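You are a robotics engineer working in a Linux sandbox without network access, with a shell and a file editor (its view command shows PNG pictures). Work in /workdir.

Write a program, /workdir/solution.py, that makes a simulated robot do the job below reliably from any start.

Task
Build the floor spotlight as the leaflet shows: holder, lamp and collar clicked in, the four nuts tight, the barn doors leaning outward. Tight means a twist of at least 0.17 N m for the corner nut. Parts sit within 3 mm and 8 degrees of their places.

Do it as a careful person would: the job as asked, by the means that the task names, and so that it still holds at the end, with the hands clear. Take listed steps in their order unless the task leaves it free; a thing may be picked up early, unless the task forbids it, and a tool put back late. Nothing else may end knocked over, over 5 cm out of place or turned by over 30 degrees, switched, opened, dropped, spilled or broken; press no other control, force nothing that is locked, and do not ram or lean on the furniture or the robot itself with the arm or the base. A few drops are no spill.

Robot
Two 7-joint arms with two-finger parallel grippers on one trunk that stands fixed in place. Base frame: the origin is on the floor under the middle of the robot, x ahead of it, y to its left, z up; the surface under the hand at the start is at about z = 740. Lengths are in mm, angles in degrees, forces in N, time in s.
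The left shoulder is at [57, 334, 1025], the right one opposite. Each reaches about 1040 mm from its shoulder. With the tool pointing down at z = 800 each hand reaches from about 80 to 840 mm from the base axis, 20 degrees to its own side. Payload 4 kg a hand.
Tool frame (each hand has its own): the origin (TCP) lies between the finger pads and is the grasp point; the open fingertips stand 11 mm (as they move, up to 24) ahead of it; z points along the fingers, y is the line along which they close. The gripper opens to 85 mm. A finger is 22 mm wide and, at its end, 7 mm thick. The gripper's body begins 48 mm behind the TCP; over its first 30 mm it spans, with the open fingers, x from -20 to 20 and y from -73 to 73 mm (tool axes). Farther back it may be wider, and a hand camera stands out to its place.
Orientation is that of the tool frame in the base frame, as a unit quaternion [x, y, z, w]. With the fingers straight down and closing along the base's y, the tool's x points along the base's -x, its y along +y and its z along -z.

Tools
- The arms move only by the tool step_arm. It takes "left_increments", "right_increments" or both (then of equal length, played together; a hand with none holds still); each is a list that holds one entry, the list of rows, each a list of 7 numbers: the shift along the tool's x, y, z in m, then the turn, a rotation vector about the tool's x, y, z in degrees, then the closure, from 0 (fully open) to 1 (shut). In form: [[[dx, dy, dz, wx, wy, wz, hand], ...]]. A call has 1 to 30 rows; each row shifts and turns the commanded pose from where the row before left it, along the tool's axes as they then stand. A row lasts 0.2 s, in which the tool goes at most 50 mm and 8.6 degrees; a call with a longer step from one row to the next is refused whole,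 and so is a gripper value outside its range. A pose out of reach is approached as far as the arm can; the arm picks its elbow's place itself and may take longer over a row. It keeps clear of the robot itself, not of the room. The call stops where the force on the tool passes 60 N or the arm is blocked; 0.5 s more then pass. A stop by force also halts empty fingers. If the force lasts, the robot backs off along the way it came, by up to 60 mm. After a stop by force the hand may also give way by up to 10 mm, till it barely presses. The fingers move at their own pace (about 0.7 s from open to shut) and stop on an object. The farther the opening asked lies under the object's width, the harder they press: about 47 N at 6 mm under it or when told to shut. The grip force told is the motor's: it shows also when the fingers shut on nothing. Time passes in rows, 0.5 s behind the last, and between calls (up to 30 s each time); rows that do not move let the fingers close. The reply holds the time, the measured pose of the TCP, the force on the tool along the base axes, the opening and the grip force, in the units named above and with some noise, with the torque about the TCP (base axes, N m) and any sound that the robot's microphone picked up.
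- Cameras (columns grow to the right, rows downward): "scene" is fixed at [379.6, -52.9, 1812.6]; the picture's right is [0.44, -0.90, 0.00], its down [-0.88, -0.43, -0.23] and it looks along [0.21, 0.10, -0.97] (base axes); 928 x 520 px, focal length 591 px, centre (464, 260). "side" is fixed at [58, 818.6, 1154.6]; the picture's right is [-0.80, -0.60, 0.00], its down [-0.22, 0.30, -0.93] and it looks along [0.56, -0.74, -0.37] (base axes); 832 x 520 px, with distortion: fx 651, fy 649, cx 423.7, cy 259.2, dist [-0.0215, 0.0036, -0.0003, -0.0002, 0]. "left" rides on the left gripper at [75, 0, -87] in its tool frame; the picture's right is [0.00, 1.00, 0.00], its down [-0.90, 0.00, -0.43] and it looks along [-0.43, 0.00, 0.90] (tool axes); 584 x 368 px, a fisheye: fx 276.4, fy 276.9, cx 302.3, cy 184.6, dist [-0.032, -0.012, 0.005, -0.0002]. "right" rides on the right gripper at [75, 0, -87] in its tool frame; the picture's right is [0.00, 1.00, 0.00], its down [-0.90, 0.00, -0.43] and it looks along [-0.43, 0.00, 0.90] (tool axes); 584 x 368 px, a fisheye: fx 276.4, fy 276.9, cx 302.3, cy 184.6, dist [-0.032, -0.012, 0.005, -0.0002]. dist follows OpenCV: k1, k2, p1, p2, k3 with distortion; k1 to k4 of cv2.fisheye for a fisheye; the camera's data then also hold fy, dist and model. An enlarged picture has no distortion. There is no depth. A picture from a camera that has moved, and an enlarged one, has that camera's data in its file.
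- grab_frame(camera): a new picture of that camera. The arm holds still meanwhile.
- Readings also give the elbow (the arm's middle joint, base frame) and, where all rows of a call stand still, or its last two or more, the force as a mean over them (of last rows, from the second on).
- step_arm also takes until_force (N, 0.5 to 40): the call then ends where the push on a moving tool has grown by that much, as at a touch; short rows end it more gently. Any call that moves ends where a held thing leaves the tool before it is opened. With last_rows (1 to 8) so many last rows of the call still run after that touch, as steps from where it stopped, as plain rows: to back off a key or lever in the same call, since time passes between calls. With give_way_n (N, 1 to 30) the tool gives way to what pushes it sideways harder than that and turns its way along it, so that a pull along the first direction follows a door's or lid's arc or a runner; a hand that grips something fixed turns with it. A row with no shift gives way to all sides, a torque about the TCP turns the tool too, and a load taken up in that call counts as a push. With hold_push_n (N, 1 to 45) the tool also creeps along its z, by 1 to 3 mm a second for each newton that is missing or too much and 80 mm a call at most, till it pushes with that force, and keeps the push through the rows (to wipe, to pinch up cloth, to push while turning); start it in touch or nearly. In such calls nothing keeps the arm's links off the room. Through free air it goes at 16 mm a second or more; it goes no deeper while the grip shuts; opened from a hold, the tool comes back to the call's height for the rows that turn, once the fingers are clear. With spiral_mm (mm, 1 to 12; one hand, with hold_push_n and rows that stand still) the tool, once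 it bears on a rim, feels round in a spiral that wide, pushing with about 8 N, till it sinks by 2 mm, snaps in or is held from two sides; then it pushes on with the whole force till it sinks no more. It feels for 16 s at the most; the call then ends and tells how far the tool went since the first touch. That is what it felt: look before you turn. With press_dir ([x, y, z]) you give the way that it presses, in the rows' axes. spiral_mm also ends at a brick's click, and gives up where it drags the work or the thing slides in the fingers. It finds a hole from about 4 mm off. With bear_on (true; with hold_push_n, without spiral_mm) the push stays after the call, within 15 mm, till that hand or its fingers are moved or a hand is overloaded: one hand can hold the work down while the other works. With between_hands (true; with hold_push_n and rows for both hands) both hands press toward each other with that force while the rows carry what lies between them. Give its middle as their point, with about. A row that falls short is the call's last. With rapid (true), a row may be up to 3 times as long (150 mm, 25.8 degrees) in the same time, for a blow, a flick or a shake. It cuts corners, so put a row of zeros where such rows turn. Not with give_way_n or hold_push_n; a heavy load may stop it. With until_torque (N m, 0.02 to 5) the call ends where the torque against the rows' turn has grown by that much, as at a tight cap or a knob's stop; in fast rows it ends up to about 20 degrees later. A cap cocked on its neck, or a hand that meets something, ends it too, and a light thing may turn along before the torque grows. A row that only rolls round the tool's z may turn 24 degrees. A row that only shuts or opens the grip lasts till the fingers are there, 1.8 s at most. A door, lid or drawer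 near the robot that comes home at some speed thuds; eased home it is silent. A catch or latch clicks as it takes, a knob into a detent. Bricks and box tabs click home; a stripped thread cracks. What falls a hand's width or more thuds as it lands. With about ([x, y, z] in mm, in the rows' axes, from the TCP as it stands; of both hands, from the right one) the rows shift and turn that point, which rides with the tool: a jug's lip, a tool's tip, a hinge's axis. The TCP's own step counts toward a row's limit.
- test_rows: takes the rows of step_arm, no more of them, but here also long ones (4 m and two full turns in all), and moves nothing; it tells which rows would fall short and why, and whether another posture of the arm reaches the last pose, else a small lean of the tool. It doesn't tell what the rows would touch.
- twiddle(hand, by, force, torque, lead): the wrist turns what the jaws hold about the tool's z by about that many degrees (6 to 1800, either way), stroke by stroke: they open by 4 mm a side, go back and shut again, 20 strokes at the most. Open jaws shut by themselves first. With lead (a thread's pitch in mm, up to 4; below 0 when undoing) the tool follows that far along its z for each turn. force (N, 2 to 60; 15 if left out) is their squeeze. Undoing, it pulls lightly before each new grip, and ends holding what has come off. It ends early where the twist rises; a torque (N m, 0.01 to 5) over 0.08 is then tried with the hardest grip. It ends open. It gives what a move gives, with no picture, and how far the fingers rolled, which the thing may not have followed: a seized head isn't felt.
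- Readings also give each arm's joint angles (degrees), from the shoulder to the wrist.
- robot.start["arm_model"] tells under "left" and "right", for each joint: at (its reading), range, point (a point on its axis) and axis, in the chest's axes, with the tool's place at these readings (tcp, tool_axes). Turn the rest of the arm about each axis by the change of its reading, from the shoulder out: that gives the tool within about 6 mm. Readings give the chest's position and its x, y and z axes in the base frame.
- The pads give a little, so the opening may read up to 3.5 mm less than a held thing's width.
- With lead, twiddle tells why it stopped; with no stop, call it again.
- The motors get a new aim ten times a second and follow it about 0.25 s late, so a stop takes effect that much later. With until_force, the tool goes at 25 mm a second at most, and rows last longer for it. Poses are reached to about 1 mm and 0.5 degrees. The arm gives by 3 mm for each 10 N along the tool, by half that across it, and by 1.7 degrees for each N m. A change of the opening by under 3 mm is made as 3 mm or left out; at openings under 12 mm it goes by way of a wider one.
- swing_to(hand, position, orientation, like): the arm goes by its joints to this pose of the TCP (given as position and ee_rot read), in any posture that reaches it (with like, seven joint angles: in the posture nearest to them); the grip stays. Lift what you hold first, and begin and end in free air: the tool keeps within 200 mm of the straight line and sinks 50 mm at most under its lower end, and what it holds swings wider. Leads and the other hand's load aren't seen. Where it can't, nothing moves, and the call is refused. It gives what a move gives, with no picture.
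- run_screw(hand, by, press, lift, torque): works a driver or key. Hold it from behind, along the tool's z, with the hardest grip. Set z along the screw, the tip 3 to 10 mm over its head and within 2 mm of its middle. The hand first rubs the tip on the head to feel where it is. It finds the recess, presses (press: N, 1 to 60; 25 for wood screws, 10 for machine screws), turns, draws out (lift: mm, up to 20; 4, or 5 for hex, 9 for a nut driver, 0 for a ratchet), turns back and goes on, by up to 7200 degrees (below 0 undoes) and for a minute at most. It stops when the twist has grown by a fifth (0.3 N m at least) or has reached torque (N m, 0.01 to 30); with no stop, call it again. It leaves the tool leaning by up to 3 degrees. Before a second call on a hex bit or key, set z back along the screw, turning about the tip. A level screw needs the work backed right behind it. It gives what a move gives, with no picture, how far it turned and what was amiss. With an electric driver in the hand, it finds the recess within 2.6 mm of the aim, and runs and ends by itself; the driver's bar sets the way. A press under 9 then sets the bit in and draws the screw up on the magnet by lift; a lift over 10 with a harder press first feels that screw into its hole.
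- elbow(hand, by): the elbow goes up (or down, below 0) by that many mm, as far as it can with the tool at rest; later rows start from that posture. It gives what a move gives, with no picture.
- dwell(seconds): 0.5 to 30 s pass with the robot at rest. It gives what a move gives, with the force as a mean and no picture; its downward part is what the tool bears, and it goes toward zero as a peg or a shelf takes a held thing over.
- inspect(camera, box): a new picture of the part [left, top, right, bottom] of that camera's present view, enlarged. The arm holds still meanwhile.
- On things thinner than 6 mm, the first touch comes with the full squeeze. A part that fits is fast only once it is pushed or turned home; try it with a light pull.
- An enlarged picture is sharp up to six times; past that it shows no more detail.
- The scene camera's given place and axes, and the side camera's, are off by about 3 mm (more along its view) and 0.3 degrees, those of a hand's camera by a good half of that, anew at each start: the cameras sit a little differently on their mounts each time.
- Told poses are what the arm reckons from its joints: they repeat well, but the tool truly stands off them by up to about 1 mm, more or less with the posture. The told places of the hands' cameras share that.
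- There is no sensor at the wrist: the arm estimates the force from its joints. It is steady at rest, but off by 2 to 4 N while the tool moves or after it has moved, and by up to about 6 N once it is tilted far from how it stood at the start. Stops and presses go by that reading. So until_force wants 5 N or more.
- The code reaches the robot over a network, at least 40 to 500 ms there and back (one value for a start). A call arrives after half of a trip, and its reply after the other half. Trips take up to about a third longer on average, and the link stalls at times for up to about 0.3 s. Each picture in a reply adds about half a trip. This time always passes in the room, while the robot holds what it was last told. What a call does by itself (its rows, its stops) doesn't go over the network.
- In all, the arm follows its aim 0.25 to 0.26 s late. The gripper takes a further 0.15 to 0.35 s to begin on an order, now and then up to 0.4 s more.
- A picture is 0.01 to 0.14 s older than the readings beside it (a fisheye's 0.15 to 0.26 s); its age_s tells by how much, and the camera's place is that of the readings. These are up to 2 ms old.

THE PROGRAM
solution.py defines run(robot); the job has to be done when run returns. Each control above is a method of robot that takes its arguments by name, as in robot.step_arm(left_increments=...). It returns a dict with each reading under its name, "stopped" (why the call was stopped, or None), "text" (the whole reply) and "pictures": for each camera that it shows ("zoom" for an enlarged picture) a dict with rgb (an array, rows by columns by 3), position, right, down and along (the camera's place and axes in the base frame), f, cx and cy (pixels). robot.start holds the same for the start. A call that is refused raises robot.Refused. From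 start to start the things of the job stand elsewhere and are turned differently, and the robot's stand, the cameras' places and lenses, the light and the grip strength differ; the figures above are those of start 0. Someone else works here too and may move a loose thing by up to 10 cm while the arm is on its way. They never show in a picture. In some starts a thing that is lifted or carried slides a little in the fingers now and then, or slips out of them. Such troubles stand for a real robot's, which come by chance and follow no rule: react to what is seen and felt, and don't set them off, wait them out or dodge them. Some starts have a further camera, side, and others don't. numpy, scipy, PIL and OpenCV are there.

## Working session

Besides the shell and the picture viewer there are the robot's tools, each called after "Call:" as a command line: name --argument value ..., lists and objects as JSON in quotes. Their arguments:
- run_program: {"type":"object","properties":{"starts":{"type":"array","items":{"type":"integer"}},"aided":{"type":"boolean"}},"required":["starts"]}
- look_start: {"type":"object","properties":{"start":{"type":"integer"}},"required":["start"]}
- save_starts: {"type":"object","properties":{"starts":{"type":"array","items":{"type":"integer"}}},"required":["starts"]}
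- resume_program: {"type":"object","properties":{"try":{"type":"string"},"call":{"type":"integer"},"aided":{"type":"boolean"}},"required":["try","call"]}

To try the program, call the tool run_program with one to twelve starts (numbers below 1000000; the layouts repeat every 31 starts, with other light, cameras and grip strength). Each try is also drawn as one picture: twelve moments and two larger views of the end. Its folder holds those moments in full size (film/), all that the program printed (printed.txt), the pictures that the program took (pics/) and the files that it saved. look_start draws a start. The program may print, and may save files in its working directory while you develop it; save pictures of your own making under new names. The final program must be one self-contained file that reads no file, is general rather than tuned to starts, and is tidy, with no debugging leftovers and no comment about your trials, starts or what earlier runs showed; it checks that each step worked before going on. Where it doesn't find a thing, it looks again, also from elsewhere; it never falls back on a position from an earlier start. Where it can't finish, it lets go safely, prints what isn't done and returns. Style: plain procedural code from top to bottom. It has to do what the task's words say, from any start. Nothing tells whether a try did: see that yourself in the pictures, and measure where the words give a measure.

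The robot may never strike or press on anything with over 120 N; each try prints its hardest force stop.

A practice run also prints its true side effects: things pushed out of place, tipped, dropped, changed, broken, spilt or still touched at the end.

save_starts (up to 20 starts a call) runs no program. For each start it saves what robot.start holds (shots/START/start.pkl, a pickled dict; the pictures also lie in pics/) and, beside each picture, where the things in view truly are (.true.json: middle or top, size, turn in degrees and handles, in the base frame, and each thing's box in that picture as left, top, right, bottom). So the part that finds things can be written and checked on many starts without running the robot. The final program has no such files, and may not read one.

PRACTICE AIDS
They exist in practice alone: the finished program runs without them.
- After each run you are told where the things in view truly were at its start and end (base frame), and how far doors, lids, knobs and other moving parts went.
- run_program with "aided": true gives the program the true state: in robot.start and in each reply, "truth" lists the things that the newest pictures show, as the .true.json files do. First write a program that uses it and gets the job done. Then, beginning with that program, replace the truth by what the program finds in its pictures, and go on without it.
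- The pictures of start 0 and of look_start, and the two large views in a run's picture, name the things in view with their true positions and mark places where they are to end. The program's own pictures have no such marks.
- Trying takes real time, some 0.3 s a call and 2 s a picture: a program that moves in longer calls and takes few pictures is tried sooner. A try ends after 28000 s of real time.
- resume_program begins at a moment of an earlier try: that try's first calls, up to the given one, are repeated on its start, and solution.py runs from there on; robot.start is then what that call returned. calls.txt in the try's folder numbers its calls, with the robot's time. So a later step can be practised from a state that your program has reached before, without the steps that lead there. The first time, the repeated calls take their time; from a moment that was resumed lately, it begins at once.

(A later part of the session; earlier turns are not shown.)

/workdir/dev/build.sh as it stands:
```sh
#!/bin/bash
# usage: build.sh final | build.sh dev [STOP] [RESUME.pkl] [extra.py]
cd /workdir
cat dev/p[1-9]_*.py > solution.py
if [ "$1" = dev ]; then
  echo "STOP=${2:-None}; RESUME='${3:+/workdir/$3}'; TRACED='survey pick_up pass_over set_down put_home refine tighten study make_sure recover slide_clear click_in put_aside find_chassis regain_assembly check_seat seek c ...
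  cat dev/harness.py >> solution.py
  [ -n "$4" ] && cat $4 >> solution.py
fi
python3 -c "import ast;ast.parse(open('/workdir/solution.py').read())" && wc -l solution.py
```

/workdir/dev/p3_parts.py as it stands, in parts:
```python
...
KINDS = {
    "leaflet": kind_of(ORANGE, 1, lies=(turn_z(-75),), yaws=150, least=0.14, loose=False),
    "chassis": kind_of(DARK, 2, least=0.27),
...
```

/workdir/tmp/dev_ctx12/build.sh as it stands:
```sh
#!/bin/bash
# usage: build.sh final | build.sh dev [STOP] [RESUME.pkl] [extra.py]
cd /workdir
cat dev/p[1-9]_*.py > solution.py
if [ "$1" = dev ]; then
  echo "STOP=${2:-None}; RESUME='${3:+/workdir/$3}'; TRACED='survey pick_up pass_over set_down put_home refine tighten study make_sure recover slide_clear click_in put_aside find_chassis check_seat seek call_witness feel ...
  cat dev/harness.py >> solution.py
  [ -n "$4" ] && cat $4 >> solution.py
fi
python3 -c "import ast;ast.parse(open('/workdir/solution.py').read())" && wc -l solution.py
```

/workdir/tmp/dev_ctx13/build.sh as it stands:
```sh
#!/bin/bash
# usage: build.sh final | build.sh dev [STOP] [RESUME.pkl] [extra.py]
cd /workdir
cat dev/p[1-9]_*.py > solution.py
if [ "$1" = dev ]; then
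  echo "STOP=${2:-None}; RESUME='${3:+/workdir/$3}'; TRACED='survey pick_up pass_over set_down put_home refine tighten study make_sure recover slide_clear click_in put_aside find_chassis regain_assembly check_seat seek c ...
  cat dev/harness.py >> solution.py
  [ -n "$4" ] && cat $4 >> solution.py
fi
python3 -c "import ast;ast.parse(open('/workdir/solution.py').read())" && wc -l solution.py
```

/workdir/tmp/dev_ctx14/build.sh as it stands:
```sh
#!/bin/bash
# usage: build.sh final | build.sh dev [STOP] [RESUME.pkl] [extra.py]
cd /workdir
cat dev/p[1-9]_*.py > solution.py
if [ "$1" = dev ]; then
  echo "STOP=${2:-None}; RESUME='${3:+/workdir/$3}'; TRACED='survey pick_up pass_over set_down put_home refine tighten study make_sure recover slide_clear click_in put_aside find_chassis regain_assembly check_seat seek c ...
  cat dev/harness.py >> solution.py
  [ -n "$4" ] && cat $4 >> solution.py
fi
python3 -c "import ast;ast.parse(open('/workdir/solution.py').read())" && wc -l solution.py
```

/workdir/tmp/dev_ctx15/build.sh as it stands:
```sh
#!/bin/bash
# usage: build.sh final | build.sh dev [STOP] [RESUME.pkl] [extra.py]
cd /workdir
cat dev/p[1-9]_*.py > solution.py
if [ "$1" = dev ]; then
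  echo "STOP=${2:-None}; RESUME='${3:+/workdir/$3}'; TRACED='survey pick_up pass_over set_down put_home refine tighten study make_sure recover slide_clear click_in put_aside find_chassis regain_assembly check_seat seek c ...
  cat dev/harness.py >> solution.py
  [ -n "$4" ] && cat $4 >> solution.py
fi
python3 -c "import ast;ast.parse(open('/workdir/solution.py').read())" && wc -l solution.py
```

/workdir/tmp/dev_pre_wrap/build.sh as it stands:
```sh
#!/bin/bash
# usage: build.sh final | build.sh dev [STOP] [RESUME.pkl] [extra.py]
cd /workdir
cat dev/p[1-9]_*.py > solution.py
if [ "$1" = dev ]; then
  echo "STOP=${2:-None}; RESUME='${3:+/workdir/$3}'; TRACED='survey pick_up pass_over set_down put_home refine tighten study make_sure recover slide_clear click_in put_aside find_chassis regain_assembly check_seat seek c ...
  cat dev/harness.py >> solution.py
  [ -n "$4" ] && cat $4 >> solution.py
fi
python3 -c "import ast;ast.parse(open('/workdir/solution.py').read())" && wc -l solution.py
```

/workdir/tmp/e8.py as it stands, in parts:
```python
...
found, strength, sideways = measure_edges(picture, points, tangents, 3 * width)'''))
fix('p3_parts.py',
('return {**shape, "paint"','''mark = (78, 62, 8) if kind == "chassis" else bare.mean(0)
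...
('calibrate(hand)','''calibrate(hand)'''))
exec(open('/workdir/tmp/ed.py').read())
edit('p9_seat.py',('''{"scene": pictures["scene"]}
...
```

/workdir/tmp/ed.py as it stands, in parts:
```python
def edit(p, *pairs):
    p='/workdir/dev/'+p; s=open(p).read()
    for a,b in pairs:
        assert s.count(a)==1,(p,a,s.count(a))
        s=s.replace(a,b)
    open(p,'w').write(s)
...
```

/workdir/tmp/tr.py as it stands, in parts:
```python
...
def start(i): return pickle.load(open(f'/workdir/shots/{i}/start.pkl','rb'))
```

View /workdir/tmp/m.png

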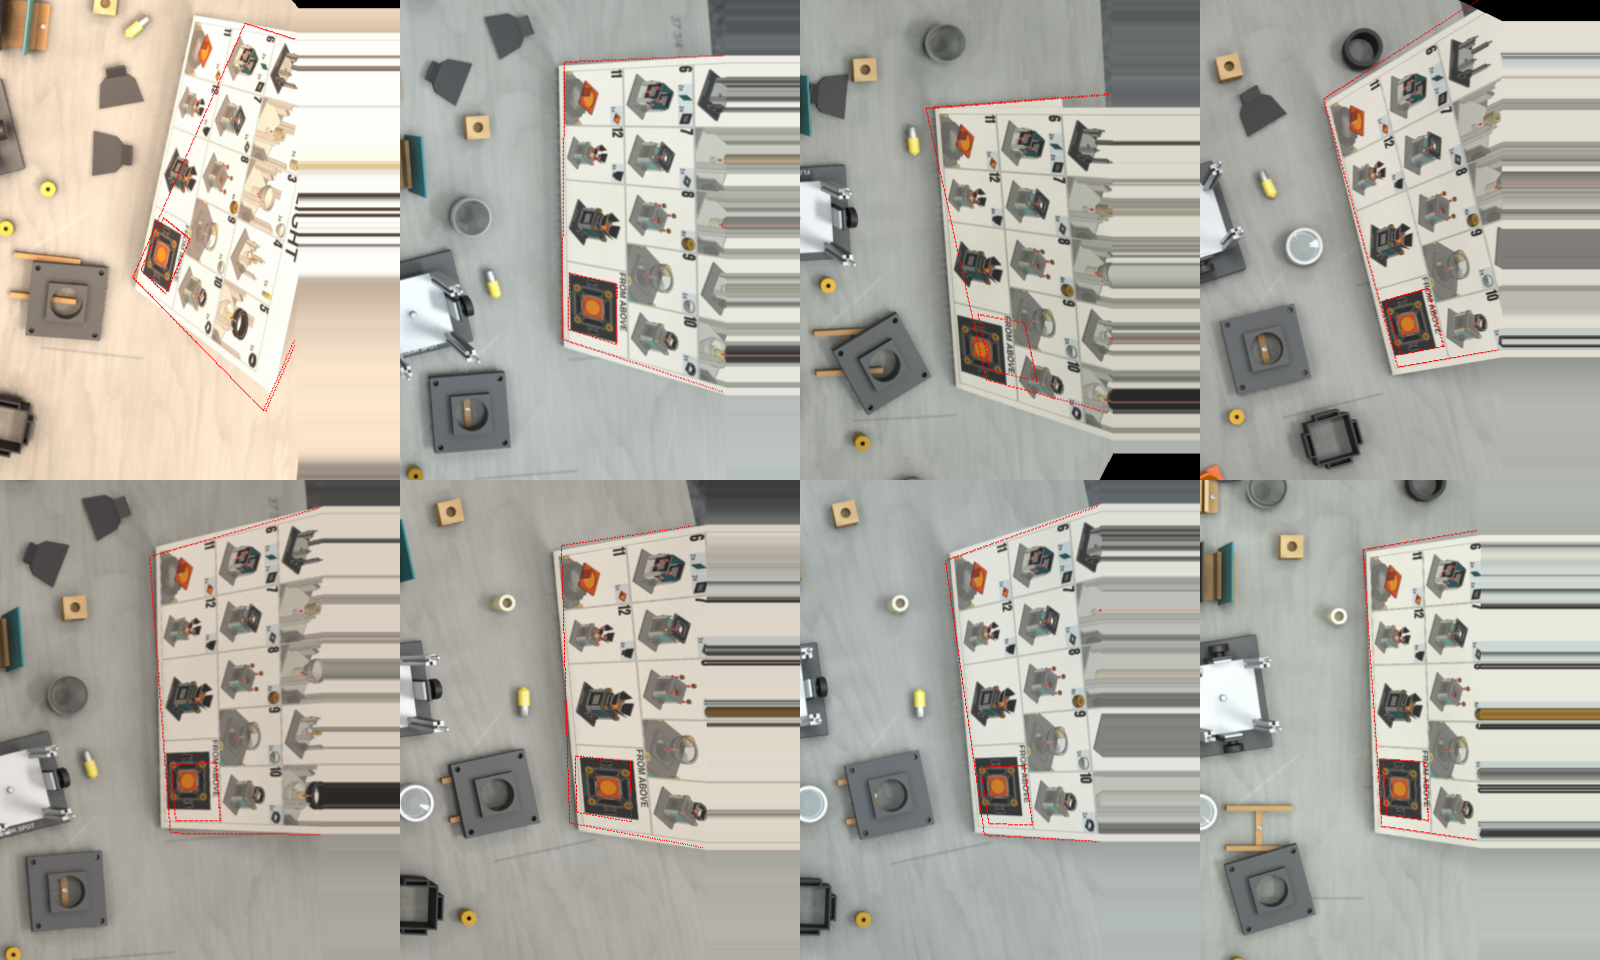

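```bash
cd /workdir && python3 - <<'E'
exec(open('/workdir/tmp/ed.py').read())
edit('p3_parts.py',('yaws=150, least=0.14','yaws=150, least=0.08'))
E
sed -n 1153,1165p runs/050_start351/calls.txt
cat > solution.py <<'E'
def run(robot):
    print(robot.start["stopped"])
    print(robot.start["text"][:900])
E
```

```text
1153 2152.1 s step_arm
1154 2153.9 s step_arm
1155 2156.0 s step_arm
1156 2158.2 s step_arm
1157 2160.3 s step_arm
1158 2162.4 s step_arm
1159 2164.5 s step_arm
1160 2166.7 s step_arm
1161 2169.4 s step_arm
1162 2171.3 s step_arm
1163 2172.8 s step_arm
1164 2174.6 s step_arm
1165 2175.0 s test_rows
```

Call:
resume_program --try "050_start351" --call 1161

```text
start 351: the program ran to its end; ended at 2170 s after 0 calls; force stops 1, the hardest at 60 N; side effects: sp collar is still touched; picture: runs/052_start351/film.png
truly, at the start (base frame, mm): spotlight chassis middle [611.0, 157.0, 806.0], turned -177.0 degrees; reflector middle [834.0, 411.0, 755.0], turned 22.0 degrees; spill ring middle [422.0, 350.0, 750.0], turned -116.0 degrees; louvred panel middle [489.0, 316.0, 786.0], turned -87.0 degrees; plain panel middle [531.0, 318.0, 786.0], turned -87.0 degrees; louvred panel middle [573.0, 320.0, 786.0], turned -87.0 degrees; plain panel middle [615.0, 323.0, 786.0], turned -87.0 degrees; lens mount middle [745.0, -64.0, 754.0], turned 29.0 degrees; stepped lens middle [794.0, -266.0, 749.0], turned -123.0 degrees; amber filter middle [555.0, -223.0, 752.0], turned 141.0 degrees; barn door leaf middle [666.0, 336.0, 746.0], turned 85.0 degrees; barn door leaf middle [757.0, 583.0, 744.0], turned 1.0 degrees; barn door leaf middle [432.0, 217.0, 744.0], turned -54.0 degrees; barn door leaf middle [549.0, 608.0, 744.0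], turned 2.0 degrees; lamp holder middle [738.0, 512.0, 752.0], turned -56.0 degrees; lamp capsule middle [794.0, 267.0, 747.0], turned -172.0 degrees
truly, at the end (base frame, mm): spotlight chassis middle [611.0, 157.0, 806.0], turned -177.0 degrees; reflector middle [611.0, 157.0, 789.0], turned 24.0 degrees; spill ring middle [612.0, 156.0, 808.0], turned -161.0 degrees; louvred panel middle [609.0, 201.0, 814.0], turned 3.0 degrees; plain panel middle [567.0, 154.0, 814.0], turned -87.0 degrees; louvred panel middle [614.0, 111.0, 814.0], turned 3.0 degrees; plain panel middle [656.0, 159.0, 814.0], turned -87.0 degrees; lens mount middle [611.0, 156.0, 861.0], turned 3.0 degrees; stepped lens middle [612.0, 156.0, 870.0], turned -74.0 degrees; amber filter middle [555.0, -223.0, 752.0], turned 141.0 degrees; barn door leaf middle [666.0, 336.0, 746.0], turned 85.0 degrees; barn door leaf middle [757.0, 583.0, 744.0], turned 1.0 degrees; barn door leaf middle [432.0, 217.0, 744.0], turned -54.0 degrees; barn door leaf middle [549.0, 608.0, 744.0], turned 2.0 degrees; lamp holder middle [611.0, 157.0, 786.0], turned -112.0 degrees; lamp capsule middle [611.0, 157.0, 809.0], turned -123.0 degrees
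None
time: 2169.4
left_position: [610.6, 156.4, 900.5]
left_ee_rot: [0.912, 0.409, -0.002, -0.002]
left_ft_force: [-7.7, -0.3, 27.5]
left_mean force: [-5.95, -0.71, 28.2]
left_torque: [0.58, 0.12, 0.01]
left_grip_width: 76.0
left_finger_force: 12.4
left_joint angles: [26.1, 43.9, 17.3, 69.6, -12.8, 68.7, -57.0]
left_elbow: [326.0, 206.0, 1326.9]
right_position: [196.9, -706.1, 959.7]
right_ee_rot: [0.82, -0.573, 0.001, 0.0]
right_ft_force: [-0.7, -0.3, -0.2]
right_mean force: [-1.46, -0.94, 0.22]
right_torque: [-0.04, -0.18, 0.01]
right_grip_width: 62.7
right_finger_force: 0.0
right_joint angles: [-47.2, 18.7, 30.2, 103.1, -10.7, 61.0, 11.5]
right_elbow: [148.9, -435.0, 1422.0]
left joints allow a turn about the tool's z of: [270.0, -140.0]
chest position: [-0.7, -0.1, 1024.8]
chest axes: [[1.0, 0.0, 0.0007], [0.0, 1.0, 0.0001], [-0.0007, -0.0001, 1.0]]
heard: snap
stops so far: 1, the hardes
```

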